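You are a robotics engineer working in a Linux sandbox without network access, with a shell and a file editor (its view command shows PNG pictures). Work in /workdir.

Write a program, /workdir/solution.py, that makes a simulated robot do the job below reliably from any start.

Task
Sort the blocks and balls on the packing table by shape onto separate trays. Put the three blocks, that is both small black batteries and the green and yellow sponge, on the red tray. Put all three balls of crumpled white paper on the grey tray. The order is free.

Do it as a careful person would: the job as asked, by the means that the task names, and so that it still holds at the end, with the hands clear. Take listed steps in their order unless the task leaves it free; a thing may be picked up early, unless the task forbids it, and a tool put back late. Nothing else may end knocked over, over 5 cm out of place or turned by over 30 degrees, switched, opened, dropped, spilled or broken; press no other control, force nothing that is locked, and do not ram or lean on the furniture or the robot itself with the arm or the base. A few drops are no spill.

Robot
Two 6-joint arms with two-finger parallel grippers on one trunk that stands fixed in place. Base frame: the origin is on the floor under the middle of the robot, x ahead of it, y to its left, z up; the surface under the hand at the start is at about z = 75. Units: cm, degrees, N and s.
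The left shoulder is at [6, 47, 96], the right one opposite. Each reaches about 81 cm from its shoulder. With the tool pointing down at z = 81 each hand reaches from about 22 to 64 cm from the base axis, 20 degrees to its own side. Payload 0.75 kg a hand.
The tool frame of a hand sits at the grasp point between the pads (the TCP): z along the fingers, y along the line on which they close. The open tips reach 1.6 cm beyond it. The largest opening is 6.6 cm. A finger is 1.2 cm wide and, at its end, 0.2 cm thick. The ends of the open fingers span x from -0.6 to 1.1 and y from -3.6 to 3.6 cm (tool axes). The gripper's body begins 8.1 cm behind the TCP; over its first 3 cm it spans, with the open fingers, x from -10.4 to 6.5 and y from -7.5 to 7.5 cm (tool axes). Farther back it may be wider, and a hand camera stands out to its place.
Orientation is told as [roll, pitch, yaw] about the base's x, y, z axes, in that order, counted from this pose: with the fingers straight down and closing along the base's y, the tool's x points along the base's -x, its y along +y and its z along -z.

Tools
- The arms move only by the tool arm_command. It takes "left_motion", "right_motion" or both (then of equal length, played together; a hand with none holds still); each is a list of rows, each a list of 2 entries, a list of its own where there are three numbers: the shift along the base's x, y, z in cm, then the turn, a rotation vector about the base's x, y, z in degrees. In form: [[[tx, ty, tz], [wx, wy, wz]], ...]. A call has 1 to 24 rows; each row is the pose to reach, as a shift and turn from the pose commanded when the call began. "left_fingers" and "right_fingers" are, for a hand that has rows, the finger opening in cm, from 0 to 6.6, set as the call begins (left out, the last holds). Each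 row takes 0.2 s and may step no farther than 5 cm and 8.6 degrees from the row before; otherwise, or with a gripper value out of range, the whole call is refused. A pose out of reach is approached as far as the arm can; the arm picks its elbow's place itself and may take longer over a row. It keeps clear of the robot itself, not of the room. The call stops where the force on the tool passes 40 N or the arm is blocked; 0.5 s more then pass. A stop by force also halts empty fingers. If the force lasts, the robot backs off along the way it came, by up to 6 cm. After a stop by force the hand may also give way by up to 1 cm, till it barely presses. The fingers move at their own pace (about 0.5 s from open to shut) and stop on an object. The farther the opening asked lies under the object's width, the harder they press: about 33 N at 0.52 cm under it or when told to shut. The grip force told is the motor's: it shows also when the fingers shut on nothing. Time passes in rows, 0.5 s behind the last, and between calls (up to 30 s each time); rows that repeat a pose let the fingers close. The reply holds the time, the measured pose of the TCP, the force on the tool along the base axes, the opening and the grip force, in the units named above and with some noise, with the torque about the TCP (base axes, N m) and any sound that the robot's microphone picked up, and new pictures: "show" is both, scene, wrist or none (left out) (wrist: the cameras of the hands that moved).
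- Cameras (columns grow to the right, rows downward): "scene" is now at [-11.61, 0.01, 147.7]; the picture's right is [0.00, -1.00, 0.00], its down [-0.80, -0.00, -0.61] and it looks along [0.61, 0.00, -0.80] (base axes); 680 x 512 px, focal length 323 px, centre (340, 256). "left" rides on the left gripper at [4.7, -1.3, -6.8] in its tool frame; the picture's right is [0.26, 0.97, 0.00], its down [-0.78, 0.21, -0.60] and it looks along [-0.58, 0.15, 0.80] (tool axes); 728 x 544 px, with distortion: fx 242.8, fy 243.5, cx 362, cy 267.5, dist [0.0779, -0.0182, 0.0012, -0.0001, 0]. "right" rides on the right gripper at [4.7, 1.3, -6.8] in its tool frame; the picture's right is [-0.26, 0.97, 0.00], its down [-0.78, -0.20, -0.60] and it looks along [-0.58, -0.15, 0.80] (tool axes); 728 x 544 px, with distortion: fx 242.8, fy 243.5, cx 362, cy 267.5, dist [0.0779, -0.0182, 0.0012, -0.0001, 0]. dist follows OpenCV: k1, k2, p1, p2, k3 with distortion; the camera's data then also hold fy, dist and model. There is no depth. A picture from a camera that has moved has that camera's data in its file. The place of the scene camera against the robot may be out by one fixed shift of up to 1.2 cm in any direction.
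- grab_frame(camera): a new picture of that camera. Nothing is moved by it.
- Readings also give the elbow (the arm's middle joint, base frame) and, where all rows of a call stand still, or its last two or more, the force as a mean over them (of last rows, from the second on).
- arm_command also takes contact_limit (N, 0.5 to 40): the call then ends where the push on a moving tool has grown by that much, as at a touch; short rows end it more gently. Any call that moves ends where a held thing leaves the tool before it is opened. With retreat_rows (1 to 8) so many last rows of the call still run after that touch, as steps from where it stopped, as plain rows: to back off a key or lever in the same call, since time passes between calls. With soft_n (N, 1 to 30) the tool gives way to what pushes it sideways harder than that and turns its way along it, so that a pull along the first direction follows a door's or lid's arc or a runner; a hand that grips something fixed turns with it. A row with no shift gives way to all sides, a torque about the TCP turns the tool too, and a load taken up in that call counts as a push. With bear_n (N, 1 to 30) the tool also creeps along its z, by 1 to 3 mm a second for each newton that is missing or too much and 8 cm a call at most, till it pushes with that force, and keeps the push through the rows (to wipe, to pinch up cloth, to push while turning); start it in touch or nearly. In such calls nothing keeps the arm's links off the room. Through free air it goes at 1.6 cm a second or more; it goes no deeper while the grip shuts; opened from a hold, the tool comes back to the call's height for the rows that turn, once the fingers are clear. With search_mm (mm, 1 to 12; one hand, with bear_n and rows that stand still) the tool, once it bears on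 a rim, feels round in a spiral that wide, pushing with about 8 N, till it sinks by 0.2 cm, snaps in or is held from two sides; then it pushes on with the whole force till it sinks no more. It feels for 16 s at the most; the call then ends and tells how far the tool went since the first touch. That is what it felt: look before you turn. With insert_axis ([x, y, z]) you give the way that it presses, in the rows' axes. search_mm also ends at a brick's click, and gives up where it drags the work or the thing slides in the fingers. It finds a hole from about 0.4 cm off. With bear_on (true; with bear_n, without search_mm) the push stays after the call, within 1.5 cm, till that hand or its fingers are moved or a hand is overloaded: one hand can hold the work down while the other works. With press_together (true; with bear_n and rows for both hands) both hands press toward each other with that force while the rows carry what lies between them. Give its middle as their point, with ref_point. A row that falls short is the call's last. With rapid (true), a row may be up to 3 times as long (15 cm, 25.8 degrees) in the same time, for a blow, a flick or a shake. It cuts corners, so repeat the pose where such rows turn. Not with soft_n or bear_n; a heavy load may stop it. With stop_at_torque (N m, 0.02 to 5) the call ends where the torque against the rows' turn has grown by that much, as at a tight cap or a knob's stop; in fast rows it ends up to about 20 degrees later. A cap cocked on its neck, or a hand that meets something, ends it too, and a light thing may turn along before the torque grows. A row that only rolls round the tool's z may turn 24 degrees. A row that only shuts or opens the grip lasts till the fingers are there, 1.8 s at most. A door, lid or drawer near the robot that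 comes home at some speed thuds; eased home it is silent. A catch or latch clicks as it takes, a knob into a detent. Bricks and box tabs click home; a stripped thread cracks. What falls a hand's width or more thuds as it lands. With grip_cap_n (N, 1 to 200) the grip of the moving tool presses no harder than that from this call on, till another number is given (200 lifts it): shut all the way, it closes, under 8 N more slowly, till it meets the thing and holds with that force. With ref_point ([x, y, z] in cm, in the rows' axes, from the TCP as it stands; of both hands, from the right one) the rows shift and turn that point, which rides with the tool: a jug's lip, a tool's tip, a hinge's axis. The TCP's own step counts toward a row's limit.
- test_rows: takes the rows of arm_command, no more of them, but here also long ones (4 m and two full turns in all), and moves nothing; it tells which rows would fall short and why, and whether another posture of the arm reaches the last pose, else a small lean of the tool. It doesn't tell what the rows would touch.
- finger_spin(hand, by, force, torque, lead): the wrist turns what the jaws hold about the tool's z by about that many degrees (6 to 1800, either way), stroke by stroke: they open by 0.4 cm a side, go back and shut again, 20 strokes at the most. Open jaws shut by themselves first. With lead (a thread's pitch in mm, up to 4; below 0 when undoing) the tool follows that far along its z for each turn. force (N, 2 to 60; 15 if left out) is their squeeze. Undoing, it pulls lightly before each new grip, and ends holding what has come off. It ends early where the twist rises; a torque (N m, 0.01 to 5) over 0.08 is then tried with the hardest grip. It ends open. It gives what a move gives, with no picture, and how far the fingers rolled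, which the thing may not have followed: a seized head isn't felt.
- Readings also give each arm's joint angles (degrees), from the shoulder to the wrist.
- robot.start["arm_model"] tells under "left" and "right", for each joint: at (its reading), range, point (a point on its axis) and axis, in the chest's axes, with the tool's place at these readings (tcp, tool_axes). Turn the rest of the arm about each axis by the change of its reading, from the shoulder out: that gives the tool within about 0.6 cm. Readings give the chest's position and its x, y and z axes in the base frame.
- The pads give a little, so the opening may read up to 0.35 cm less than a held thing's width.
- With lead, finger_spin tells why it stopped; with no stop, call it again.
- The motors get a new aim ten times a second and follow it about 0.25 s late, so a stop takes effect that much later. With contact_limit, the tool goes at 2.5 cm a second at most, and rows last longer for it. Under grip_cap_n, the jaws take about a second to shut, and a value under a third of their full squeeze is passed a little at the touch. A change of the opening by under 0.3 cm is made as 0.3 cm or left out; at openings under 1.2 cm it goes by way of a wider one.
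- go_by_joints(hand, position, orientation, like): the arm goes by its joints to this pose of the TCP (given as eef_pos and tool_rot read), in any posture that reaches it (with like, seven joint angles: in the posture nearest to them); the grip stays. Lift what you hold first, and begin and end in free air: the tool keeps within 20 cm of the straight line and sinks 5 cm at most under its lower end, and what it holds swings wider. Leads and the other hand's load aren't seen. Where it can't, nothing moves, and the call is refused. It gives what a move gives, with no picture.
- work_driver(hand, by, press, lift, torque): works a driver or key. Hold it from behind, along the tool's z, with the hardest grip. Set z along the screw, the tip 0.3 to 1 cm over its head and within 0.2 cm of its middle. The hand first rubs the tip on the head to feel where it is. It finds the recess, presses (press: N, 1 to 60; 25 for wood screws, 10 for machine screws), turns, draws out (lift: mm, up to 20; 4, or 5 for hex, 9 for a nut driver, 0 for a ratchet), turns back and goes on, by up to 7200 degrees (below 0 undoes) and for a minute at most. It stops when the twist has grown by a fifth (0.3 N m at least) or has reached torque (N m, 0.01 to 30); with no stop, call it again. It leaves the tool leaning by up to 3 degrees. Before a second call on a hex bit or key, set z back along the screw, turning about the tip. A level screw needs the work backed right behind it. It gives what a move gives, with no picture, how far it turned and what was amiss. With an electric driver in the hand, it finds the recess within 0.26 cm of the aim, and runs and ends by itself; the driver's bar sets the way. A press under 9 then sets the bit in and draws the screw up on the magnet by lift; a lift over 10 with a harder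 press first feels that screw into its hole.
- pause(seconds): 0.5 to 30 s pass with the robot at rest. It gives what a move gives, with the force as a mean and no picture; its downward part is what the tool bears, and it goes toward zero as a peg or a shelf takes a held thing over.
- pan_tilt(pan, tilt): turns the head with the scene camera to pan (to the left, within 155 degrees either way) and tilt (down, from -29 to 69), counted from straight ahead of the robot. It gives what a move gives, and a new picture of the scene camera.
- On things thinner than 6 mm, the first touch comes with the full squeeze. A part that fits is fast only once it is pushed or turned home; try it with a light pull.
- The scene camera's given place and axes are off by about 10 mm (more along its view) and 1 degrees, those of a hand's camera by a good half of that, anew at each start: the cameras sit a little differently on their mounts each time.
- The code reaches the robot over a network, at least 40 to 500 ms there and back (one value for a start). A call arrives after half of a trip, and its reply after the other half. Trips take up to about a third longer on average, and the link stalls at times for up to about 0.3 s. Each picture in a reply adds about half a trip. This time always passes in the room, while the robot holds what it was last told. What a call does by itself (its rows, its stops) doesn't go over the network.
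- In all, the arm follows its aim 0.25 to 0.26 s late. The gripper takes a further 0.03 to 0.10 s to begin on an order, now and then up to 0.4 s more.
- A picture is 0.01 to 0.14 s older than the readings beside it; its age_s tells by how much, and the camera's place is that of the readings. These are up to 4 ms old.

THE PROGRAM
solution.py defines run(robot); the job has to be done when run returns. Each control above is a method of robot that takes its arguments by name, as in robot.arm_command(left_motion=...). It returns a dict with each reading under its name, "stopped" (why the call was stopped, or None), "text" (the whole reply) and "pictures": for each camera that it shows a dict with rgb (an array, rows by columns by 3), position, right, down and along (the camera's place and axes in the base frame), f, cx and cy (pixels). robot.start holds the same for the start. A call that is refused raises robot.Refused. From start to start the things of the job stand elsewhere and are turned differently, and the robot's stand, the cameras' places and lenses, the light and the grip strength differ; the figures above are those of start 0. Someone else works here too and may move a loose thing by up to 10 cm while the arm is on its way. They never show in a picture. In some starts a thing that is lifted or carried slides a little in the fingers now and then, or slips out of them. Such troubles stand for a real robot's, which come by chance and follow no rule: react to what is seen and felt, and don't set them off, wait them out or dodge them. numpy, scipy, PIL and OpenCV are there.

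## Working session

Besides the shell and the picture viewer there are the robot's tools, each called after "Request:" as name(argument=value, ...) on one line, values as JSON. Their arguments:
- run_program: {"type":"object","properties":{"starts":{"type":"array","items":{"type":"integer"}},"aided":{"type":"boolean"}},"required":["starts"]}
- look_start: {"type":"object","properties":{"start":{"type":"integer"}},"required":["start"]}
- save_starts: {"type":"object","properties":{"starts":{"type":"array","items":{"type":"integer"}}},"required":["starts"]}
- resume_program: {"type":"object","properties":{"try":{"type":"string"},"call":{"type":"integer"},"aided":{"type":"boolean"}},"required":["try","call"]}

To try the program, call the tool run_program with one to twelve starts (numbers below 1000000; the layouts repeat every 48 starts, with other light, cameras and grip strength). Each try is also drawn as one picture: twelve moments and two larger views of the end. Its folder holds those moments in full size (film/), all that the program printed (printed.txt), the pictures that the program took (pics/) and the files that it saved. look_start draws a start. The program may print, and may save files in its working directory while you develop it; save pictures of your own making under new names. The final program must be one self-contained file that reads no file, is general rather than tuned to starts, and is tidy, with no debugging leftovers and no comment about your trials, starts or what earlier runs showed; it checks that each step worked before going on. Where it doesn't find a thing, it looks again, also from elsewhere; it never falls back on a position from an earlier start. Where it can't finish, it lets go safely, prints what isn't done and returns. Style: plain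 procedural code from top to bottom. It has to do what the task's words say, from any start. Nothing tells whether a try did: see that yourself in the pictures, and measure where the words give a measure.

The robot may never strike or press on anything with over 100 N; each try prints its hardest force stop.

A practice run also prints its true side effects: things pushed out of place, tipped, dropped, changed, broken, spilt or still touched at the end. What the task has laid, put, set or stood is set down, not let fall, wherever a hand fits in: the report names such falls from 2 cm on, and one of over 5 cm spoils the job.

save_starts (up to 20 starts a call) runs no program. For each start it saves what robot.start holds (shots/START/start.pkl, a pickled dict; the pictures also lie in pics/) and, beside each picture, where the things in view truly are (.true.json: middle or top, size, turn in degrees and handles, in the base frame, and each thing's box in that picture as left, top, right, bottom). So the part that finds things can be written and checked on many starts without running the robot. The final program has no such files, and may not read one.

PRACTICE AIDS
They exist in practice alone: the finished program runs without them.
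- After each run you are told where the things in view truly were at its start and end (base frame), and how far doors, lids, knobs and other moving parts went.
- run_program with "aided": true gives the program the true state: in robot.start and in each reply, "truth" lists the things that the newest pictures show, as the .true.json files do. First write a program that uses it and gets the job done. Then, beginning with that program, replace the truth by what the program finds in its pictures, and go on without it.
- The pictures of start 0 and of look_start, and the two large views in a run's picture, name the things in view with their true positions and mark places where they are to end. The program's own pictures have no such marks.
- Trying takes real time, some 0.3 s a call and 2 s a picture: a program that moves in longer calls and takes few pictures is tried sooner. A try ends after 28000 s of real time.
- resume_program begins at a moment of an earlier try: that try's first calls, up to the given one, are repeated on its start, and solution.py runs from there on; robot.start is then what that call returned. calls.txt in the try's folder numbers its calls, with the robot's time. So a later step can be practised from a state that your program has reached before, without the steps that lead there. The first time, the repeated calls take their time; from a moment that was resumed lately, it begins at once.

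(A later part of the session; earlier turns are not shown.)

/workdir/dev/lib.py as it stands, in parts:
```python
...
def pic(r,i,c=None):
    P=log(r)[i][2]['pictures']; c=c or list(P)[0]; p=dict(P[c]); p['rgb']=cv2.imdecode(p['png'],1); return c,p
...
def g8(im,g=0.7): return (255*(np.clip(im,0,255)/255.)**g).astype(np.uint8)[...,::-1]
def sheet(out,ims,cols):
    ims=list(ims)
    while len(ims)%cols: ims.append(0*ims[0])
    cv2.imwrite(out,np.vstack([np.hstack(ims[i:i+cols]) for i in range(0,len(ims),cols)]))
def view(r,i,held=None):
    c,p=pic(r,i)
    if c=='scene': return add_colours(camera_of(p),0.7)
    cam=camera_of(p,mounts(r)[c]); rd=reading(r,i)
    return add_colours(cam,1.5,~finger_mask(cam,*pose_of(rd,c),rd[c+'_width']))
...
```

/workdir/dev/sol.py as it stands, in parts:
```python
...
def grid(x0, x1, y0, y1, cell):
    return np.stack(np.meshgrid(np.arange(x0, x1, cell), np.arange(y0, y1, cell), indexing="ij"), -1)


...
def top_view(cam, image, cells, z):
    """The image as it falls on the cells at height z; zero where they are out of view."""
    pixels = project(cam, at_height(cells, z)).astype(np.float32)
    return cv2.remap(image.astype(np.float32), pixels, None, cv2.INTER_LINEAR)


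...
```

```bash
cd /workdir && cat parts/c_plan.py; cat dev/build.sh; cat dev/sv.py; cat dev/x6.py; ls dev
```

```text
# ---------------------------------------------------------------- planning
# The tool's turn is [yaw, lean, roll]. Leaning, the fingers point out along the yaw;
# rolling, the left finger rises. All functions here also take arrays of poses.

def wrap(angle, period=360.0):
    return (angle + period / 2) % period - period / 2


def make_turn(yaw, lean, roll=0.0):
    return np.stack(np.broadcast_arrays(yaw, lean, roll), -1).astype(float)


def tool_axes(turn):
    """The tool's axes as the columns of a matrix."""
    along, across = (at_height(axis, 0.0) for axis in heading(turn[..., 0]))
    lean, roll = np.radians(turn[..., 1:2]), np.radians(turn[..., 2:3])
    across, up = np.cos(roll) * across + np.sin(roll) * UP, np.cos(roll) * UP - np.sin(roll) * across
    fingers = np.sin(lean) * along - np.cos(lean) * up
    return np.stack([np.cross(across, fingers), across, fingers], -1)


def backed_off(tcp, turn, distance):
    return tcp - distance * tool_axes(turn)[..., 2]


def bearing(hand, xy):
    """The yaw in which a place lies from a hand's shoulder."""
    offset = np.asarray(xy)[..., :2] - SHOULDER[:2] * [1, HANDS[hand]]
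    return np.degrees(np.arctan2(offset[..., 1], offset[..., 0]))


def strain(hand, tcp, turn):
    """The cost of a pose to the arm, infinite near its joints' limits. A stretched arm costs, as the
    friction in its elbow then reads as a force large enough to stop it."""
    fingers = tool_axes(turn)[..., 2]
    wrist = tcp - WRIST * fingers
    offset = wrist - SHOULDER * [1, HANDS[hand], 1]
    span = np.linalg.norm(offset, axis=-1)
    slope = (np.arcsin(offset[..., 2] / span) - np.arccos(np.minimum(span / ARM_LENGTH, 1)))[..., None]
    forearm = np.cos(slope) * at_height(heading(bearing(hand, wrist))[0], 0.0) + np.sin(slope) * UP
    bend = np.degrees(np.arccos(np.clip((forearm * fingers).sum(-1), -1, 1)))
    twist = wrap(turn[..., 0] - bearing(hand, wrist))
    fits = (span < REACH) & (span > 16) & (bend > 18) & (bend < 118) & (np.abs(twist) < 150)
    return np.where(fits, (np.maximum(span - EASY_REACH, 0) / 1.5) ** 2, np.inf)


def clearance(points, boxes):
    """The least distance of a set of points (..., n, 3) from the boxes."""
    least = 10.0
    for box in boxes:
        aside, above = box_distance(points[..., :2], box), points[..., 2] - box["top"]
        gap = np.hypot(np.maximum(aside, 0), np.maximum(above, 0)) + np.minimum(np.maximum(aside, above), 0)
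        least = np.minimum(least, gap.min(-1))
    return least


def gap_between(first, second):
    """The gap between two boxes on the table, below zero where they overlap."""
    offset = second["at"] - first["at"]
    direct = offset / (np.linalg.norm(offset, axis=-1, keepdims=True) + 1e-9)

    def extent(box, way):
        return box["round"] + sum(np.abs((way * axis).sum(-1)) * (size / 2 - box["round"])
                                  for axis, size in zip(heading(box["yaw"]), box["size"]))

    return np.max([np.abs((offset * way).sum(-1)) - extent(first, way) - extent(second, way)
                   for way in (direct, *heading(first["yaw"]), *heading(second["yaw"]))], 0)


def crowding(gap, wanted):
    """The cost of having less room than wanted."""
    return 4 * np.maximum(wanted - gap, 0) ** 2 + 12 * np.maximum(0.5 - gap, 0)


def finger_points(opening):
    return np.vstack([(FINGER + [0, opening / 2, 0]) * [1, side, 1] for side in (1, -1)])


def placed(points, tcp, turn):
    return tcp[..., None, :] + points @ np.swapaxes(tool_axes(turn), -1, -2)


def narrow_opening(kind):
    return min(OPEN, KINDS[kind]["size"][1] + 1.5)


def robot_boxes():
    """The robot's deck and the bases of its arms."""
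    bases = [make_box(SHOULDER[:2] * [1, side], 0.0, (17, 17), 100.0) for side in HANDS.values()]
    return bases + [make_box([DECK_EDGE - 20, 0], 0.0, (40, 200), DECK_TOP)]


def fixed_boxes(trays):
    """The trays' walls, and the stock that stands beside the trays."""
    boxes = []
    for tray in trays.values():
        (length, width), (along, across) = tray["size"], heading(tray["yaw"])
        for side in (1, -1):
            boxes.append(make_box(tray["at"] + side * along * (length / 2 - 0.2), tray["yaw"], (0.4, width), tray["top"]))
            boxes.append(make_box(tray["at"] + side * across * (width / 2 - 0.2), tray["yaw"], (length, 0.4), tray["top"]))
    right = trays["red"]["at"][1] - trays["red"]["size"][1] / 2
    return boxes + [make_box([stock_front(trays) + 20, right - 21], 0.0, (40, 40), 81.0)]


def short_of(xy, yaw, offset):
    return xy - offset * heading(yaw)[0]


def grip_point(xy, turn, offset):
    """Where the TCP goes to grip a thing, with the lower fingertip just clear of the table."""
    pads = at_height(short_of(xy, turn[..., 0], offset), GRIP_HEIGHT - 0.6)
    return backed_off(pads, turn, 0.6 + np.abs(turn[..., 2:]) / 32)


def grip_cost(hand, offset, kind, xy, turn, boxes):
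    """The cost of getting the fingers round a thing and lifting it. With an offset, they slide in from its end."""
    tcp = grip_point(xy, turn, offset)
    path = [backed_off(tcp, turn, back) for back in (0, LOOK_BACK / 3, LOOK_BACK)]
    if offset:
        path += [grip_point(xy, turn, np.sign(offset) * share * RUN_UP) for share in (0.65, 1)]
    fingers, body = (np.min([clearance(placed(points, place, turn), boxes) for place in path], 0)
                     for points in (finger_points(narrow_opening(kind)), BODY))
    path.append(at_height(tcp[..., :2], CARRY_HEIGHT))
    return crowding(fingers, 1.1) + crowding(body, 1.5) + np.max([strain(hand, place, turn) for place in path], 0)


def grip_options(hand, offset, thing, boxes):
    """For each lean, the best turn to grip a thing with and its cost. A roll lifts a finger
    clear of what stands beside the thing. A way that failed there before costs more."""
    kind = thing["kind"]
    yaws = thing["yaw"] + np.arange(0, 360, 15 if kind == "ball" else 180)
    rolls = (0,) if kind == "sponge" else (-20, -10, 0, 10, 20)
    turn = make_turn(*np.meshgrid(yaws, LEANS, rolls)).reshape(len(LEANS), -1, 3)
    yaw, lean, roll = np.moveaxis(turn, -1, 0)
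    cost = (lean / 22) ** 2 + (roll / 11) ** 2 + 0.6 * (wrap(yaw - bearing(hand, thing["at"])) / 120) ** 2
    cost += 0.15 * np.sin(np.radians(yaw - thing["yaw"])) ** 2
    cost += (offset < 0) * (1.5 + (np.maximum(lean, 0) / 8) ** 2)
    for tried_hand, tried_turn, extra in thing["tried"]:
        cost += (tried_hand == hand) * extra * np.exp(-((wrap(turn - tried_turn) / [40, 20, 10]) ** 2).sum(-1))
    cost += grip_cost(hand, offset, kind, thing["at"], turn, boxes)
    return cost.min(1), turn[np.arange(len(LEANS)), cost.argmin(1)]


def put_options(hand, offset, kind, spots, yaws, boxes, room):
    """The ways to set a thing down on the spots, each with the lean that suits it best.
    Returns places, turns and costs."""
    xy, yaw = np.repeat(spots, len(yaws), 0), np.tile(np.array(yaws, float), len(spots))
    gap = np.min([gap_between({**KINDS[kind], "at": xy, "yaw": yaw}, box) for box in boxes], 0)
    xy, yaw, gap = xy[gap > 0.4], yaw[gap > 0.4], gap[gap > 0.4]
    leans = LEANS[LEANS >= 0]
    cost = strain(hand, at_height(short_of(xy, yaw, offset), CARRY_HEIGHT)[:, None], make_turn(yaw[:, None], leans))
    cost += (leans / 22) ** 2 + (leans / 34) ** 8
    turn, cost = make_turn(yaw, leans[cost.argmin(1)]), cost.min(1)
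    xy, turn, gap, cost = (a[np.isfinite(cost)] for a in (xy, turn, gap, cost))
    tcp = at_height(short_of(xy, turn[:, 0], offset), GRIP_HEIGHT + TRAY_FLOOR)
    cost += 0.6 * crowding(gap, room) + (wrap(turn[:, 0] - bearing(hand, xy)) / (22 if kind == "sponge" else 160)) ** 2
    cost += 0.6 * crowding(clearance(placed(finger_points(narrow_opening(kind)), tcp, turn), boxes), 1.2)
    cost += crowding(clearance(placed(BODY, tcp, turn), boxes), 1.3)
    return xy, turn, cost


def tray_options(hand, offset, thing, view):
    """The ways to set a thing down in its tray."""
    tray = view["trays"][thing["tray"]]
    length, width = tray["size"]
    local = grid(-length / 2 + 3, 6, -width / 2 + 3, width / 2 - 2.9, 0.7).reshape(-1, 2)
    boxes = view["fixed"] + view["done"] + [other for other in view["todo"] if tray_under(other["at"], view["trays"])]
    return put_options(hand, offset, thing["kind"], tray["at"] + local @ np.array(heading(tray["yaw"])),
                       tray["yaw"] - HANDS[hand] * np.arange(-15, 91, 15), boxes, 2.4)


def match_leans(kind, costs, put_lean):
    """A thing comes down tilted by the change of the lean. For each put, the cheapest grip."""
    tilt = np.abs(put_lean[:, None] - LEANS)
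    scale, most = (40, 40) if kind == "ball" else (11, 16)
    cost = np.where(tilt <= most, costs + (tilt / scale) ** 2, np.inf)
    return cost.min(1), cost.argmin(1)


def obstacles(view, thing, shift=0.0):
    """What stands round a thing, shifted as the thing's own place has been corrected, and the robot."""
    others = view["fixed"] + [other for other in view["todo"] + view["done"] if other is not thing]
    return [{**box, "at": box["at"] + shift} for box in others] + robot_boxes()


def transfers(thing, offsets, view):
    """The cheapest ways for a thing into its tray, about one for each spot. Where "via" is set,
    the thing has to be laid out first, by that hand and with that offset."""
    kind, boxes = thing["kind"], obstacles(view, thing)
    grips = {grasp: grip_options(*grasp, thing, boxes) for grasp in itertools.product(HANDS, offsets)}
    via = min(grips, key=lambda grasp: grips[grasp][0].min())
    best = {}
    for (hand, offset), (costs, turns) in grips.items():
        xy, turn, cost = tray_options(hand, offset, thing, view)
        direct, index = match_leans(kind, costs, turn[:, 1])
        relayed = match_leans(kind, (LEANS / 22) ** 2, turn[:, 1])[0] + grips[via][0].min()
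        relayed += RELAY_COST * (1 + 3 * thing["relayed"] + 3 * (offset < 0) + (kind == "sponge"))
        total = cost + np.minimum(direct, relayed)
        for i in np.argsort(total)[:np.sum(total < TOO_COSTLY)]:
            best.setdefault((hand, offset, *np.round(xy[i] / 1.4), round(turn[i, 0] / 30)),
                            {"thing": thing, "hand": hand, "offset": offset, "cost": total[i], "floor": TRAY_FLOOR,
                             "via": via if relayed[i] < direct[i] else None, "delay": total[i] - cost[i],
                             "grip": turns[index[i]], "put": (xy[i], turn[i])})
    return sorted(best.values(), key=lambda way: way["cost"])[:260]


def hindrance(first, second):
    """For each pair of ways, the cost of how near the first's thing and fingers come to the second's, if that is there."""
    (xy, turn), (other_xy, other_turn) = (map(np.array, zip(*(way["put"] for way in ways))) for ways in (first, second))
    kind, other = first[0]["thing"]["kind"], second[0]["thing"]
    gap = gap_between({**KINDS[kind], "at": xy[:, None], "yaw": turn[:, :1]}, {**other, "at": other_xy, "yaw": other_turn[:, 0]})
    tcp = at_height(short_of(xy, turn[:, 0], np.array([[way["offset"]] for way in first])), GRIP_HEIGHT)
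    fingers = placed(finger_points(narrow_opening(kind)), tcp, turn)
    room = clearance(fingers[:, None], [{**other, "at": other_xy[:, None], "yaw": other_turn[:, :1]}])
    return 0.6 * crowding(gap, 2.2) + 0.6 * crowding(room, 1.2) + TOO_COSTLY * (gap < 0.4)


def share_tray(options):
    """One way for each thing, such that all of them fit the tray together at the least cost.
    A way's "delay" grows with the trouble that taking it first would make."""
    count = len(options)
    total = np.zeros([1] * count, np.float32)
    for i, ways in enumerate(options):
        costs = np.array([way["cost"] for way in ways], np.float32)
        total = total + np.expand_dims(costs, [k for k in range(count) if k != i])
    for i, j in itertools.combinations(range(count), 2):
        pair = np.minimum(hindrance(options[i], options[j]), hindrance(options[j], options[i]).T).astype(np.float32)
        total += np.expand_dims(pair, [k for k in range(count) if k not in (i, j)])
    chosen = [ways[i] for ways, i in zip(options, np.unravel_index(total.argmin(), total.shape))]
    for way, other in itertools.permutations(chosen, 2):
        way["delay"] += (hindrance([other], [way]) - hindrance([way], [other])).item()
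    return chosen


def relay(way, boxes):
    """A transfer that lays the thing on free table, lined up for the hand that takes it on."""
    thing, (giver, offset), taker = way["thing"], way["via"], way["hand"]
    spots = grid(28, 43, -24, 25, 1.5).reshape(-1, 2)
    xy, turn, cost = put_options(giver, offset, thing["kind"], spots, np.arange(-180, 180, 15), boxes, 3.5)
    costs, turns = grip_options(giver, offset, thing, boxes)
    direct, index = match_leans(thing["kind"], costs, turn[:, 1])
    askew = wrap(turn[:, 0] - bearing(taker, xy), 180)
    next_turn = make_turn(bearing(taker, xy) + askew, max(way["put"][1][1] - 4, 0.0))
    cost += direct + (askew / 30) ** 2
    cost += sum(grip_cost(taker, way["offset"], thing["kind"], xy + [shift, 0], next_turn, boxes) for shift in (-1, 1))
    if not (cost < TOO_COSTLY).any():
        return None
    i = cost.argmin()
    return {"thing": thing, "hand": giver, "offset": offset, "cost": cost[i], "floor": 0.0, "via": way["via"],
            "grip": turns[index[i]], "put": (xy[i], turn[i])}


def plan(view):
    """The next transfer, or None. Things that gave trouble come last. The sponge is taken
    by an end while that can be done, all else by its middle."""
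    chosen = []
    for name in view["trays"]:
        options = []
        for thing in [thing for thing in view["todo"] if thing["tray"] == name][:PER_TRAY]:
            by_end = thing["kind"] == "sponge" and len(thing["tried"]) < TRIES - 2
            options.append(by_end and transfers(thing, (END_GRIP, -END_GRIP), view) or transfers(thing, (0,), view))
        if any(options):
            chosen += share_tray([ways for ways in options if ways])
    for way in sorted(chosen, key=lambda way: (len(way["thing"]["tried"]), way["delay"])):
        way = relay(way, obstacles(view, way["thing"])) if way["via"] else way
        if way:
            return way
    return None
cd /workdir; cat parts/0_head.py parts/a_camera.py parts/b_see.py parts/c_plan.py parts/d_move.py > dev/sol.py
if [ "$1" = final ]; then cp dev/sol.py solution.py; else sed '/ahead, aside = np.array/r dev/slide_line.txt' dev/sol.py > solution.py; cat dev/wrap.py >> solution.py; fi; python3 -m py_compile solution.py
"""sponge attempts, one line each"""
import sys,re,ast
for r in sys.argv[1:]:
    print('==',r); o=None; on=False
    L=open(f'/workdir/runs/{r}/trace.txt').read().split('\n')
    for j,l in enumerate(L):
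        w=l.split(' ')[0]
        if w=='PLAN':
            on='sponge' in l; last=None; n=0
            if on: o=[next(x.split()[0] for x in L[j:] if x.startswith('  #')) if any(x.startswith('  #') for x in L[j:]) else '',re.sub(r'sponge| s[\d.]+ v\S+ c\S+|\.0\b|via=None |cost | put.*','',l[5:]).replace(', ',',')]
        if not on: continue
        if w=='SLIDE':
            v=ast.literal_eval(l[l.index('['):l.index(']')+1]); n+=1
            if last and v[0]>last[0]+0.5: o.append(f"({last[0]:.1f} {last[1]:+.2f} t{last[2]:+.0f} m{last[5]:.1f})")
            last=v
        if 'grip_cap' in l: o.append(f"n{n} end{last[0]:.1f} aim{last[3]:+.2f} w"+l.split(' w ')[1].split()[0] if last else 'top w'+l.split(' w ')[1].split()[0])
        elif w=='LEAVE': o.append(l[5:])
        elif "_fingers': 0.0" in l: o.append('chk'+l.split(' w ')[1].split()[0])
        if w in('HOME_IN','TAKE','SET_DOWN','CARRY','SIGHT') and l.split()[1] in('None','False'): o.append(w+f'!n{n}')
        if w=='SURVEY': print(*o); on=False

def plan(view):
    s=[t for t in view['todo'] if t['kind']=='sponge']
    if not s: return None
    thing=s[0]; thing['tried']=[]; boxes=obstacles(view,thing); rng=np.random.default_rng(int(1000*abs(thing['at']).sum()))
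    for n in range(400):
        hand=rng.choice(list(HANDS)); offset=-END_GRIP if rng.random()<0.15 else END_GRIP
        costs,turns=grip_options(hand,offset,thing,boxes); i=rng.integers(5,21) if offset>0 else rng.integers(3,7)
        if costs[i]>(2.5 if n<200 else 8)+(LEANS[i]/22)**2: continue
        if n<150 and abs(wrap(turns[i][0]-bearing(hand,thing['at']),180))<45: continue
        xy,turn,cost=put_options(hand,offset,'sponge',grid(30,43,-30,31,2.).reshape(-1,2),np.arange(-180,180,15),boxes,3.5)
        tw=np.abs(wrap(turn[:,0]-bearing(hand,xy)))
        ok=np.nonzero((cost-(tw/22)**2<3)&(tw>50)&(tw<110))[0]
        if not len(ok): continue
        j=rng.choice(ok); t=turn[j].copy(); t[1]=max(LEANS[i]+rng.uniform(0,8),0)
        if not strain(hand,at_height(short_of(xy[j],t[0],offset),CARRY_HEIGHT),t)<1: continue
        w={"thing":thing,"hand":str(hand),"offset":offset,"cost":costs[i],"floor":0.0,"via":(hand,offset),"grip":turns[i],"put":(xy[j],t)}
        _say('PLAN',f"{_th(thing)} {hand} o{offset} twist {wrap(turns[i][0]-bearing(hand,thing['at'])):.0f} grip {_r(w['grip'],0)} put {_r(w['put'][0])} {_r(w['put'][1],0)}"); return w
ROUNDS=8
all4.sh
base.py
build.sh
c1.py
c2.py
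c3.py
c4.py
c5.py
cam.py
e1.py
e2.py
e3.py
e4.py
e5.py
e6.py
e7.py
e8.py
e9.py
ed.py
ev.py
g.png
g1.py
grid.py
h.png
lib.py
m0.png
m1.png
m1.py
m2.py
map.py
mont.py
mv.py
nom.pkl
p1.py
p2.py
p3.py
pe.py
pics.py
pp.sh
rows.pkl
slide_line.txt
sol.py
sv.py
t1.py
t2.py
t3.py
t4.py
t5.py
tab.py
tr.sh
v1.py
v2.py
v3.py
v4.py
v5.py
v6.py
v7.py
v8.py
v9.py
wrap.py
x1.py
x2.py
x3.py
x4.py
x5.py
x6.py
```

```bash
cd /workdir && cat dev/wrap.py dev/ev.py dev/slide_line.txt; ls runs/033_start4; tail -30 runs/033_start4/trace.txt | cut -c1-220; cat runs/033_start4/printed.txt | tail
```

```text
# ---- development logging
import pickle as _pickle, traceback as _tb
_run=run; _LOG=[]; _TXT=[]
def _say(*a): _TXT.append(' '.join(str(x) for x in a))
def _r(v,n=1): return np.round(np.array(v,float),n).tolist()
class _Robot:
    def __init__(s,r): s._r=r; s.start=r.start; s.Refused=r.Refused; s.n=0; s.last=r.start; s._keep('start',{},r.start)
    def _keep(s,name,k,rep):
        d={a:b for a,b in rep.items() if a not in('pictures',)}
        d['pictures']={c:{**{a:b for a,b in p.items() if a!='rgb'},'png':cv2.imencode('.png',p['rgb'])[1]} for c,p in rep.get('pictures',{}).items()}
        _LOG.append((name,k,d))
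    def __getattr__(s,name):
        def f(**k):
            rep=getattr(s._r,name)(**k); s.n+=1; s._keep(name,k,rep)
            if name=='arm_command':
                h='left' if 'left_motion' in k else 'right'; m=k[h+'_motion']
                _say(f'  #{len(_LOG)-1}',h[0],len(m),_r(m[-1][0]),{a:b for a,b in k.items() if 'motion' not in a} or '','->',_r(rep[h+'_eef_pos'],2),_r(turn_of({'reply':rep},h),0),'F',_r(rep[h+'_wrist_force'],0),'w',rep[h+'_width'],rep[h+'_grasp_force'],rep['stopped'] or '',[l for l in rep['text'].split('\n') if 'sound' in l.lower() or 'heard' in l.lower()] or '')
            else: _say(f'  #{len(_LOG)-1}',name,k)
            return rep
        return f
def _th(t): return t and f"{t['kind']}{_r(t['at'],2)}y{wrap(t['yaw'],180):.0f} s{t['sure']:.1f} v{t['shown']:.2f} c{t['covered']:.0f}/{t['clash']:.0f}"
def _hook(name,fmt):
    g=globals()[name]
    def f(*a,**k):
        o=g(*a,**k); _say(name.upper(),fmt(o,a)); return o
    globals()[name]=f
_hook('plan',lambda w,a:w and f"{_th(w['thing'])} {w['hand']} via={w['via']} o{w['offset']} cost {w['cost']:.1f} grip {_r(w['grip'],0)} put {_r(w['put'][0])} {_r(w['put'][1],0)}")
_hook('sight',lambda t,a:_th(t))
_sv=lambda o,a:o and ({n:_r([*t['at'],t['yaw']]) for n,t in o['trays'].items()},len(o['fixed']),'todo',[_th(t) for t in o['todo']],'done',[_th(t) for t in o['done']])
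_hook('survey',_sv); _hook('search',_sv)
_hook('fit_mount',lambda o,a:_r(o,2))
_hook('align_scene',lambda o,a:(o,_r(a[0]['scene_shift'],2)))
_hook('home_in',lambda o,a:o and (_r(o[0]['at'],2),_r(o[1],0)))
def _true(job,hand):
    t=[t for t in _LOG[-1][2].get('truth',[]) if t['name']=='sponge']
    return t and (t[0]['centre'],round(measure(np.array(t[0]['corners'])[:,:2])[1]),t[0]['top_z'])
_hook('sink',lambda o,a:round(o,2)); _hook('carry',lambda o,a:o)
_hook('take',lambda o,a:o and (_r(o[0],2),_r(o[1],0))); _hook('set_down',lambda o,a:o)
def run(robot):
    try: _run(_Robot(robot))
    except Exception: _say(_tb.format_exc()); print(_tb.format_exc()[-600:])
    _pickle.dump(_LOG,open('log.pkl','wb')); open('trace.txt','w').write('\n'.join(_TXT)+'\n')
"""per-transfer summary: plan, what moved"""
exec(open('/workdir/dev/lib.py').read())
import re
def state(r,i):
    S={}
    for t in log(r)[i][2].get('truth',[]):
        if t['name'] in KN: S.setdefault(t['name'],[]).append(np.array(t['centre']))
        elif t['name'] in('red tray','grey tray') and 'top' in t: S[t['name']]=[np.array(t['top'])]
    return S
for r in sys.argv[1:]:
    L=open(f'runs/{r}/trace.txt').read().split('\n'); print('==',r); prev=None; o=[]; fz=0
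    for j,l in enumerate(L):
        w=l.split(' ')[0]
        if w=='PLAN': o.append(re.sub(r' s[\d.]+ v\S+ c\S+|\.0\b|via=None |cost ','',l[5:]).replace(', ',','))
        elif w in('SINK',): o.append('s'+l.split()[1])
        elif w in('HOME_IN','TAKE','SET_DOWN','CARRY','SIGHT') and l.split()[1] in('None','False'): o.append(w+'!')
        elif w=='SEARCH': o.append('SEARCH')
        elif l.startswith('  #') and re.search(r' w [\d.]+ [-\d.]+ +\S',l): o.append('STOP'+l.split()[0]+re.split(r' w [\d.]+ [-\d.]+ +',l)[1][:60])
        if l.startswith('  #') and 'grip_cap' in l: o.append('w'+l.split(' w ')[1].split()[0]+'>'+L[j+1].split(' w ')[-1].split()[0])
        if w=='SURVEY':
            i=int(L[j-1].split()[0][1:]); S=state(r,i)
            if prev:
                for n,ps in S.items():
                    for p in ps:
                        if n in prev and min(np.linalg.norm(p-q) for q in prev[n])>0.35: o.append(f"{n.split()[-1 if 'tray' not in n else 0]}>{','.join(f'{v:.1f}' for v in p)}")
            if o: print(i,*o)
            o=[]; prev=S
        _say("SLIDE", way, _r([ahead, aside, wrap(turn[0] - turn_of(job, hand)[0]), aim, 0, (sponge["at"] - before["at"]) @ inward[:2], sponge["top"] - position(job, hand)[2]], 2), _r([sponge["covered"], sponge["clash"]]), _true(job, hand))
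calls.txt
film
film.png
log.pkl
pics
printed.txt
solution.py
trace.txt
  #110 r 24 [2.5, 22.5, 0.1]  -> [41.94, -7.5, 86.77] [113.0, 4.0, 3.0] F [-17.0, -19.0, -1.0] w 3.99 5.0  
  #111 r 1 [0.1, 0.9, 0.0]  -> [42.09, -6.66, 86.72] [120.0, 5.0, 3.0] F [-18.0, -20.0, -2.0] w 3.99 5.2  
  #112 r 1 [-0.6, 0.1, -1.4]  -> [41.32, -6.54, 83.6] [120.0, 4.0, 1.0] F [14.0, 15.0, -4.0] w 3.99 4.6  
CARRY True
  #113 r 3 [0.2, -0.0, -1.0]  -> [41.46, -6.48, 82.73] [120.0, 4.0, 0.0] F [18.0, 19.0, -4.0] w 3.99 4.9  
  #114 r 3 [0.0, -0.1, -1.0]  -> [41.44, -6.47, 82.04] [120.0, 4.0, -1.0] F [16.0, 17.0, -2.0] w 3.99 5.1  
  #115 r 3 [0.0, -0.1, -1.0]  -> [41.44, -6.4, 81.99] [120.0, 5.0, -1.0] F [4.0, 6.0, 2.0] w 3.99 5.3  
  #116 r 3 [0.0, -0.2, -1.0]  -> [41.52, -6.51, 81.68] [120.0, 5.0, -1.0] F [-6.0, -4.0, 4.0] w 3.99 5.1  
  #117 r 3 [-0.0, -0.1, -1.0]  -> [41.51, -6.71, 80.63] [120.0, 4.0, 0.0] F [-9.0, -9.0, 4.0] w 3.99 5.3  
  #118 r 3 [-0.0, 0.1, -1.0]  -> [41.45, -6.77, 79.42] [120.0, 4.0, 1.0] F [-13.0, -15.0, 3.0] w 3.99 5.0  
  #119 r 3 [0.0, 0.2, -1.0]  -> [41.83, -6.28, 78.8] [120.0, 5.0, -1.0] F [5.0, 4.0, 5.0] w 3.99 5.1  
  #120 r 2 [-0.4, -0.3, -0.7]  -> [41.54, -6.5, 78.24] [120.0, 5.0, -0.0] F [4.0, 2.0, 5.0] w 3.99 5.3  
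SINK 0.17
  #121 r 1 [0.0, 0.0, 0.8]  -> [41.36, -6.71, 78.12] [120.0, 4.0, 0.0] F [2.0, 0.0, 0.0] w 3.99 5.3  
  #122 r 1 [0.0, 0.0, 0.8]  -> [41.1, -6.95, 78.12] [120.0, 4.0, 1.0] F [0.0, -1.0, -3.0] w 3.99 5.2  
  #123 r 1 [0.0, 0.0, 0.8]  -> [40.9, -7.16, 78.15] [120.0, 4.0, 2.0] F [-1.0, -2.0, -6.0] w 3.99 5.1  
  #124 r 1 [0.0, 0.0, 0.8]  -> [40.83, -7.22, 78.67] [120.0, 4.0, 3.0] F [0.0, -1.0, -8.0] w 3.99 4.9  
  #125 r 1 [0.0, 0.0, 0.7]  -> [40.78, -7.23, 79.37] [120.0, 4.0, 3.0] F [-2.0, -3.0, -8.0] w 3.99 5.2  
  #126 r 3 [0.0, 0.0, 0.0] {'right_fingers': 6.6} -> [40.9, -7.09, 79.7] [120.0, 4.0, 3.0] F [-4.0, -5.0, -6.0] w 6.58 0.0  
  #127 r 1 [0.0, 0.0, 0.8]  -> [40.81, -7.16, 80.17] [120.0, 4.0, 3.0] F [-3.0, -4.0, -8.0] w 6.58 0.0  
  #128 r 1 [0.0, 0.0, 0.7]  -> [40.79, -7.15, 80.87] [120.0, 4.0, 3.0] F [-2.0, -2.0, -8.0] w 6.58 0.1  
  #129 r 3 [0.0, 0.0, 0.0] {'right_fingers': 5.8} -> [40.9, -7.14, 81.06] [120.0, 3.0, 3.0] F [2.0, 1.0, -6.0] w 5.71 0.0  
  #130 r 3 [0.0, 0.0, 0.0] {'right_fingers': 6.6} -> [40.9, -7.08, 81.1] [120.0, 3.0, 3.0] F [-0.0, -0.0, -8.0] w 6.61 0.0  
  #131 r 3 [0.0, 0.0, 0.0] {'right_fingers': 6.6} -> [40.92, -7.06, 81.18] [120.0, 4.0, 3.0] F [2.0, 2.0, -7.0] w 6.61 0.0  
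  #132 r 5 [0.0, 0.0, 4.8]  -> [41.02, -6.91, 85.69] [120.0, 4.0, 3.0] F [-3.0, -3.0, -9.0] w 6.61 0.0  
SET_DOWN True
  #133 r 2 [0.0, 0.0, 2.3]  -> [41.06, -6.83, 87.96] [120.0, 4.0, 3.0] F [-3.0, -4.0, -9.0] w 6.61 0.0  
  #134 r 18 [-8.1, -45.2, 15.0] {'right_fingers': 6.6} -> [33.45, -51.28, 104.92] [1.0, -1.0, -3.0] F [0.0, -0.0, -10.0] w 6.61 0.0  
  #135 grab_frame {'camera': 'scene'}
SURVEY ({'red': [64.3, 0.7, -1.0], 'grey': [61.8, 22.5, 1.6]}, 9, 'todo', ['sponge[38.84, -3.83]y-56 s4.0 v0.99 c72/5', 'ball[28.43, 3.9]y-3 s4.0 v0.98 c18/6', 'battery[33.12, -15.25]y-77 s4.0 v0.99 c30/4', 'battery[39.9
Not done: the red tray lacks 3 of its 3 things; the grey tray lacks 3 of its 3 things
```

```bash
cd /workdir && sh dev/build.sh && grep -n "SIGHT\|PLAN\|HOME_IN" runs/030_start121/trace.txt | cut -c1-200 | head -60; cat dev/v8.py
```

```text
25:PLAN long ball[45.35, 35.8]y81 s1.8 v0.99 c36/7 left via=None o0 cost 0.9 grip [261.0, 10.0, 0.0] put [58.1, 17.3] [-17.0, 12.0, 0.0]
31:SIGHT long ball[46.01, 35.14]y-85 s4.0 v1.00 c30/5
35:SIGHT long ball[45.85, 35.64]y-86 s4.0 v0.99 c28/5
36:HOME_IN ([45.8, 35.64], [-86.0, 10.0, 0.0])
68:PLAN ball[32.22, 3.65]y13 s4.0 v0.97 c15/9 left via=None o0 cost 0.1 grip [328.0, 0.0, 0.0] put [57.2, 25.9] [-47.0, 0.0, 0.0]
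72:SIGHT ball[32.15, 2.5]y70 s4.0 v0.99 c13/6
75:SIGHT None
76:HOME_IN None
83:PLAN ball[36.21, 40.82]y38 s4.0 v0.98 c18/9 left via=None o0 cost 0.1 grip [368.0, 0.0, 0.0] put [57.2, 25.8] [-47.0, 0.0, 0.0]
87:SIGHT ball[36.37, 40.05]y37 s4.0 v0.98 c13/5
90:SIGHT ball[36.15, 40.49]y38 s4.0 v0.98 c14/6
91:HOME_IN ([36.12, 40.69], [367.0, 0.0, 0.0])
124:PLAN battery[28.34, -3.94]y-6 s4.0 v0.97 c27/4 right via=None o0 cost 6.4 grip [-6.0, 18.0, 0.0] put [52.6, -5.7] [88.0, 26.0, 0.0]
130:SIGHT battery[29.06, -5.14]y-2 s4.0 v0.99 c23/5
134:SIGHT battery[29.3, -4.89]y-5 s4.0 v0.99 c24/5
135:HOME_IN ([29.3, -4.8], [-5.0, 20.0, 0.0])
168:PLAN battery[29.19, 15.78]y-68 s4.0 v0.98 c27/5 left via=None o0 cost 3.8 grip [-68.0, 16.0, 0.0] put [51.6, 3.9] [-2.0, 26.0, 0.0]
173:SIGHT battery[30.4, 15.4]y-63 s4.0 v0.99 c28/4
177:SIGHT battery[30.49, 15.78]y-62 s4.0 v0.99 c26/4
178:HOME_IN ([30.56, 15.82], [-62.0, 16.0, 0.0])
211:PLAN sponge[27.29, -21.8]y-59 s4.0 v0.99 c69/5 right via=None o2.4 cost 6.5 grip [121.0, 26.0, 0.0] put [60.1, -2.6] [27.0, 32.0, 0.0]
216:SIGHT sponge[29.19, -22.08]y-58 s4.0 v0.99 c57/6
220:SIGHT sponge[29.38, -22.21]y-57 s4.0 v0.99 c45/5
221:HOME_IN ([29.41, -22.19], [123.0, 26.0, 0.0])
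378:PLAN ball[32.18, 3.66]y6 s4.0 v0.95 c15/8 left via=None o0 cost 1.9 grip [246.0, 6.0, 0.0] put [66.2, 24.7] [-17.0, 24.0, 0.0]
383:SIGHT ball[32.51, 2.97]y30 s4.0 v0.98 c17/5
387:SIGHT None
388:HOME_IN None
395:PLAN sponge[24.74, -20.26]y-47 s4.0 v0.85 c58/5 right via=None o2.4 cost 9.6 grip [133.0, 24.0, 0.0] put [60.0, -2.6] [27.0, 32.0, 0.0]
400:SIGHT sponge[26.59, -20.83]y-45 s4.0 v0.85 c57/7
403:SIGHT sponge[26.76, -20.9]y-45 s4.0 v0.85 c43/7
404:HOME_IN ([26.78, -20.88], [135.0, 24.0, 0.0])
553:PLAN ball[32.19, 3.61]y17 s4.0 v0.96 c15/9 left via=None o0 cost 2.1 grip [47.0, 6.0, 0.0] put [66.1, 24.7] [-18.0, 24.0, 0.0]
559:SIGHT ball[32.05, 3.14]y68 s4.0 v0.98 c17/5
563:SIGHT None
564:HOME_IN None
571:PLAN ball[32.24, 3.64]y13 s4.0 v0.96 c15/9 left via=None o0 cost 2.4 grip [178.0, 6.0, 0.0] put [66.1, 24.7] [-18.0, 24.0, 0.0]
577:SIGHT ball[32.28, 2.96]y28 s4.0 v0.99 c18/4
581:SIGHT ball[32.4, 3.36]y27 s4.0 v0.99 c19/4
582:HOME_IN ([32.4, 3.53], [178.0, 6.0, 0.0])
"""picture and top view with the blobs that find_things makes; run:idx ..."""
exec(open('/workdir/dev/lib.py').read())
import ast
_i=identify; B=[]
def identify(cam,cells,level,blob,*a):
    o=_i(cam,cells,level,blob,*a); B.append((blob,o)); return o
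ims=[]
for a in sys.argv[1:]:
    r,i,x,y=a.split(':'); i=int(i); x=float(x); y=float(y); cam=view(r,i); B.clear()
    cells=grid(x-18,x+18,y-18,y+18,.1); T=true_trays(r,i); find_things(cam,cells,T)
    im=np.ascontiguousarray(g8(top_view(cam,cam['rgb'],cells,78.),.5))
    for blob,o in B:
        cv2.drawContours(im,cv2.findContours(blob.astype(np.uint8),0,1)[0],-1,(0,0,255),1)
        if o: cv2.drawContours(im,cv2.findContours((cover(cam,cells,78.,body_of(o)[0])>.5).astype(np.uint8),0,1)[0],-1,(0,255,0),1)
    im=np.ascontiguousarray(im[::-1,::-1][40:-40,40:-40]); cv2.putText(im,f'{r[4:]}:{i}',(5,15),0,.5,(255,255,255)); ims.append(im)
sheet('/tmp/a.png',ims,4)
```

```bash
cd /workdir && sed -n 68,76p runs/030_start121/trace.txt | cut -c1-200; sed -n 384,387p runs/030_start121/trace.txt | cut -c1-200; sed -n 560,563p runs/030_start121/trace.txt | cut -c1-200; cat dev/lib.py
```

```text
PLAN ball[32.22, 3.65]y13 s4.0 v0.97 c15/9 left via=None o0 cost 0.1 grip [328.0, 0.0, 0.0] put [57.2, 25.9] [-47.0, 0.0, 0.0]
  #49 l 13 [-0.3, -48.2, -11.5] {'left_fingers': 6.6} -> [32.19, 4.49, 92.0] [-31.0, 1.0, 1.0] F [-11.0, 19.0, -3.0] w 6.48 0.0  
  #50 l 3 [0.0, -0.8, -3.5] {'left_fingers': 6.6} -> [32.37, 3.54, 88.7] [-32.0, 0.0, 0.0] F [-5.0, 8.0, 2.0] w 6.48 0.1  
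  #51 grab_frame {'camera': 'left'}
SIGHT ball[32.15, 2.5]y70 s4.0 v0.99 c13/6
  #52 l 5 [-0.2, -1.0, -6.3] {'left_fingers': 6.6} -> [32.35, 2.24, 82.74] [-35.0, 1.0, -0.0] F [3.0, -4.0, 6.0] w 6.48 0.0  
  #53 grab_frame {'camera': 'left'}
SIGHT None
HOME_IN None
  #273 l 5 [0.2, -1.1, -5.9] {'left_fingers': 6.6} -> [32.73, 3.92, 82.25] [-119.0, 6.0, -1.0] F [-2.0, 5.0, 5.0] w 6.57 0.1  
  #274 l 1 [0.1, -0.4, 0.2]  -> [32.7, 3.74, 82.12] [-120.0, 6.0, -0.0] F [-10.0, 17.0, 3.0] w 6.57 0.0  
  #275 grab_frame {'camera': 'left'}
SIGHT None
  #398 l 4 [0.4, -0.1, -5.3] {'left_fingers': 6.6} -> [31.74, 2.49, 83.57] [53.0, 6.0, -1.0] F [-0.0, -0.0, 5.0] w 6.57 0.1  
  #399 l 2 [-0.0, 0.2, -1.1]  -> [31.63, 2.77, 82.42] [53.0, 6.0, -0.0] F [0.0, -2.0, 6.0] w 6.57 0.1  
  #400 grab_frame {'camera': 'left'}
SIGHT None
import sys,pickle,glob,json,time
for f in ('0_head','d_move','a_camera','b_see','c_plan'): exec(open(f'/workdir/parts/{f}.py').read())
np.set_printoptions(suppress=True,linewidth=200,precision=2)
_C={}
def log(r):
    if r not in _C:
        _C.clear(); _C[r]=pickle.load(open(f'/workdir/runs/{r}/log.pkl','rb'))
    return _C[r]
def pic(r,i,c=None):
    P=log(r)[i][2]['pictures']; c=c or list(P)[0]; p=dict(P[c]); p['rgb']=cv2.imdecode(p['png'],1); return c,p
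def reading(r,i):
    return next(log(r)[k][2] for k in range(i,-1,-1) if 'left_eef_pos' in log(r)[k][2])
_M={}
def mounts(r):
    if r not in _M:
        _M[r]={}
        for h in HANDS:
            ii=[i for i,(n,k,d) in enumerate(log(r)) if h in d['pictures'] and reading(r,i)[h+'_width']>6.5][:4]
            if not ii: continue
            _M[r][h]=fit_mount(pic(r,ii[-1],h)[1],*pose_of(reading(r,ii[-1]),h),np.mean([log_brightness(pic(r,i,h)[1]) for i in ii],0))
    return _M[r]
class Fake:
    def __init__(s,c,p): s.c,s.p=c,p
    def grab_frame(s,camera): return {'pictures':{s.c:s.p}}
def view0(r,i):
    c,p=pic(r,i)
    if c=='scene': return add_colours(camera_of(p),0.7)
    job={'robot':Fake(c,p),'reply':reading(r,i),'mount':mounts(r),'frames':{c:[0]*9}}
    return hand_view(job,c)
KN={'printer battery':'battery','sponge':'sponge','paper ball':'ball','crumpled wrapper':'long ball'}
def truth(r,i): return [t for t in log(r)[i][2].get('truth',[]) if t['name'] in KN]
def g8(im,g=0.7): return (255*(np.clip(im,0,255)/255.)**g).astype(np.uint8)[...,::-1]
def sheet(out,ims,cols):
    ims=list(ims)
    while len(ims)%cols: ims.append(0*ims[0])
    cv2.imwrite(out,np.vstack([np.hstack(ims[i:i+cols]) for i in range(0,len(ims),cols)]))
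def view(r,i,held=None):
    c,p=pic(r,i)
    if c=='scene': return add_colours(camera_of(p),0.7)
    cam=camera_of(p,mounts(r)[c]); rd=reading(r,i)
    return add_colours(cam,1.5,~finger_mask(cam,*pose_of(rd,c),rd[c+'_width']))
def true_trays(r,i):
    o={}
    for k in list(range(i,-1,-1))+list(range(i,len(log(r)))):
        for t in log(r)[k][2].get('truth',[]):
            if t['name'] in('red tray','grey tray') and 'top' in t and t['name'][:-5] not in o:
                n=t['name'][:-5]; o[n]=dict(name=n,at=np.array(t['top'][:2]),yaw=wrap(t['yaw']+90,180),**TRAYS[n])
        if len(o)==2: break
    return {n:o[n] for n in TRAYS}
def tyaw(t):
    k=KN[t['name']]
    return measure(np.array(t['corners'])[:,:2])[1] if k=='sponge' else t['yaw']+90*(k=='battery')
```

```bash
cd /workdir && python3 dev/v8.py 030_start121:53:32:3 030_start121:275:32:3 030_start121:400:32:3 030_start121:51:32:3 && python3 - <<'E'
exec(open('/workdir/dev/lib.py').read())
ims=[cv2.resize(g8(pic('030_start121',i)[1]['rgb']),None,fx=.55,fy=.55) for i in (53,275,400)]
sheet('/tmp/b.png',ims,3)
E
```

```text
(no output)
```

View /tmp/a.png

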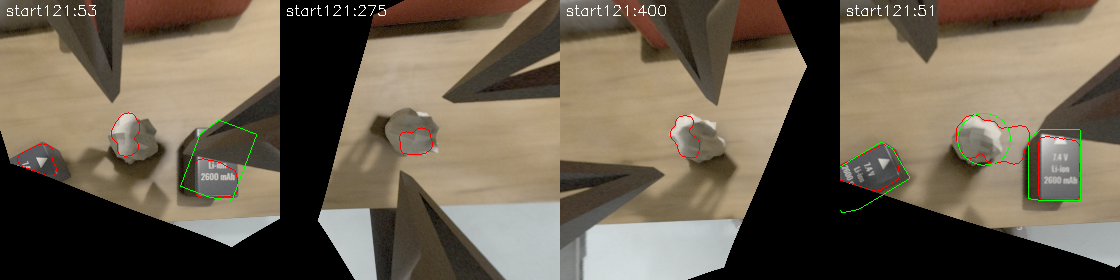

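View /tmp/b.png

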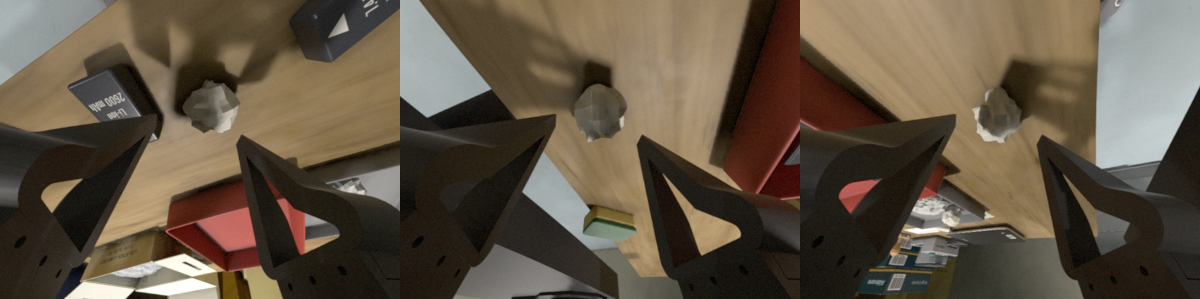

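```bash
cd /workdir && python3 - <<'E'
exec(open('/workdir/dev/lib.py').read())
rows=[[],[],[]]
for r,i,x,y in [('030_start121',53,32.2,2.8),('030_start121',275,32.5,3),('030_start121',400,32,3),('030_start121',51,32,3)]:
    cam=view(r,i); cells=grid(x-12,x+12,y-12,y+12,.1); c=top_view(cam,cam['colours'],cells,78.)
    w=np.clip(128+c[...,0]*250,0,255).astype(np.uint8); g=np.clip(128+c[...,1]*800,0,255).astype(np.uint8)
    rows[0].append(cv2.applyColorMap(w,cv2.COLORMAP_JET)[::-1,::-1]); rows[1].append(cv2.applyColorMap(g,cv2.COLORMAP_JET)[::-1,::-1])
    d=np.linalg.norm(cells-[x,y],axis=-1)
    print(i,'ball warm',np.percentile(c[d<2,0],[5,25,50,75,95]),'green',np.percentile(c[d<2,1],[5,50,95]),'light',np.percentile(c[d<2,2],[5,50,95]),'ring',np.percentile(c[(d>3.5)&(d<5),0],[5,25,50,75,95]))
sheet('/tmp/a.png',rows[0]+rows[1],4)
E
cat dev/pp.sh dev/p2.py dev/p3.py
```

```text
53 ball warm [-0.45 -0.36 -0.23 -0.15 -0.02] green [-0.06 -0.    0.04] light [-1.26 -0.77  0.13] ring [-0.23 -0.12 -0.03  0.03  0.68]
275 ball warm [-0.43 -0.39 -0.35 -0.23 -0.09] green [-0.05 -0.03  0.02] light [-1.11 -0.72 -0.34] ring [-0.2  -0.11 -0.03  0.03  0.56]
400 ball warm [-0.54 -0.42 -0.25 -0.11 -0.03] green [-0.09 -0.01  0.02] light [-0.93 -0.67  0.4 ] ring [-0.13 -0.06 -0.02  0.04  0.49]
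51 ball warm [-0.51 -0.48 -0.41 -0.36 -0.26] green [-0.07 -0.04  0.01] light [-0.74 -0.28  0.8 ] ring [-0.3  -0.18 -0.1  -0.04  0.43]
R="028_start35 028_start28 028_start4 028_start27 028_start30 028_start33 019_start14 019_start17 019_start9 $2"; cd /workdir
(python3 dev/$1.py $(echo $R | tr ' ' '\n' | sed -n 'p;n') > /tmp/o1 2>&1 & python3 dev/$1.py $(echo $R | tr ' ' '\n' | sed -n 'n;p') > /tmp/o2 2>&1; wait); cat /tmp/o1 /tmp/o2
"""accuracy of find_things at the SIGHT frames (cached), against the program's truth; yaw is relative to the hand's error"""
exec(open('/workdir/dev/lib.py').read())
import os,re,ast
def frames(r):
    f=f'/tmp/p2_{r}.pkl'
    if not os.path.exists(f):
        L=open(f'/workdir/runs/{r}/trace.txt').read().split('\n'); F=[]
        for j,l in enumerate(L):
            if l.startswith('SURVEY ('): S=ast.literal_eval(l[7:])[0]
            if l.startswith('PLAN') and '[' in l:
                m=re.match(r'PLAN ([a-z ]+)(\[.*?\])y(-?\d+) s([\d.]+)',l); th=dict(kind=m[1],at=np.array(eval(m[2])),yaw=float(m[3]),sure=float(m[4]),**KINDS[m[1]])
            if l.startswith('SIGHT') and 'sponge' not in th['kind']:
                i=int([x for x in L[j-2:j] if 'grab_frame' in x][0].split()[0][1:])
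                t=[t for t in truth(r,i) if np.linalg.norm(t['centre'][:2]-th['at'])<3.5]
                if not t: continue
                cam=view(r,i); cam.pop('rgb'); cam['colours']=cam['colours'].astype(np.float32)
                F.append(dict(r=r,i=i,cam=cam,th=th,t=t[0],trays={n:dict(name=n,at=np.array(S[n][:2]),yaw=S[n][2],**TRAYS[n]) for n in TRAYS}))
        pickle.dump(F,open(f,'wb'))
    return pickle.load(open(f,'rb'))
A=[]
for r in sys.argv[1:]:
    for d in frames(r):
        th=d['th']; x,y=th['at']; s=same_place(th,[o for o in find_things(d['cam'],grid(x-18,x+18,y-18,y+18,.1),d['trays'],[th]) if o['shown']>.5],5)
        if not s or s['kind']!=KN[d['t']['name']]: print(r,d['i'],KN[d['t']['name']],s and s['kind']); continue
        e=s['at']-d['t']['centre'][:2]; dy=0 if s['kind']=='ball' else wrap(s['yaw']-tyaw(d['t']),180); A.append([*e,dy])
        if abs(dy)>11 or np.abs(e).max()>2.2: print(r,d['i'],s['kind'],e,round(dy))
print(len(A),np.std(A,0))
"""scene-camera identification over the logged surveys"""
exec(open('/workdir/dev/lib.py').read())
import os
def frames(r):
    f=f'/tmp/p3_{r}.pkl'
    if not os.path.exists(f):
        F=[]
        for i,(n,k,d) in enumerate(log(r)):
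            if n=='grab_frame' and k['camera']=='scene':
                cam=view(r,i); T=find_trays(cam); F.append((i,pic(r,i)[1],T,truth(r,i),true_trays(r,i)))
        pickle.dump(F[1:8],open(f,'wb'))
    return pickle.load(open(f,'rb'))
n=0; Y=[]; S=[]
for r in sys.argv[1:]:
    o=[]
    for i,p,T,tr,TT in frames(r):
        cam=add_colours(camera_of(p),.7); th=find_things(cam,grid(12,90,-66,66,.25),T); sh=T['grey']['at']-TT['grey']['at']; used=[]
        for t in tr:
            s=same_place({'at':t['centre'][:2]+sh},th,3.5); n+=1; used.append(id(s)); where='T' if tray_under(np.array(t['centre'][:2]),TT) else ''
            if not s or s['kind']!=KN[t['name']]: o.append(f"{i}:{KN[t['name']]}{where}>{s and s['kind']}")
            elif not where:
                S.append(s['sure'])
                if s['kind']!='ball': Y.append(wrap(s['yaw']-tyaw(t),180))
        o+=[f"{i}:+{s['kind']}{np.round(s['at'])}" for s in th if id(s) not in used]
    if o: print(r[4:],*o)
print(n,np.std(Y),np.abs(Y).max(),np.percentile(S,[0,5,25]))
```

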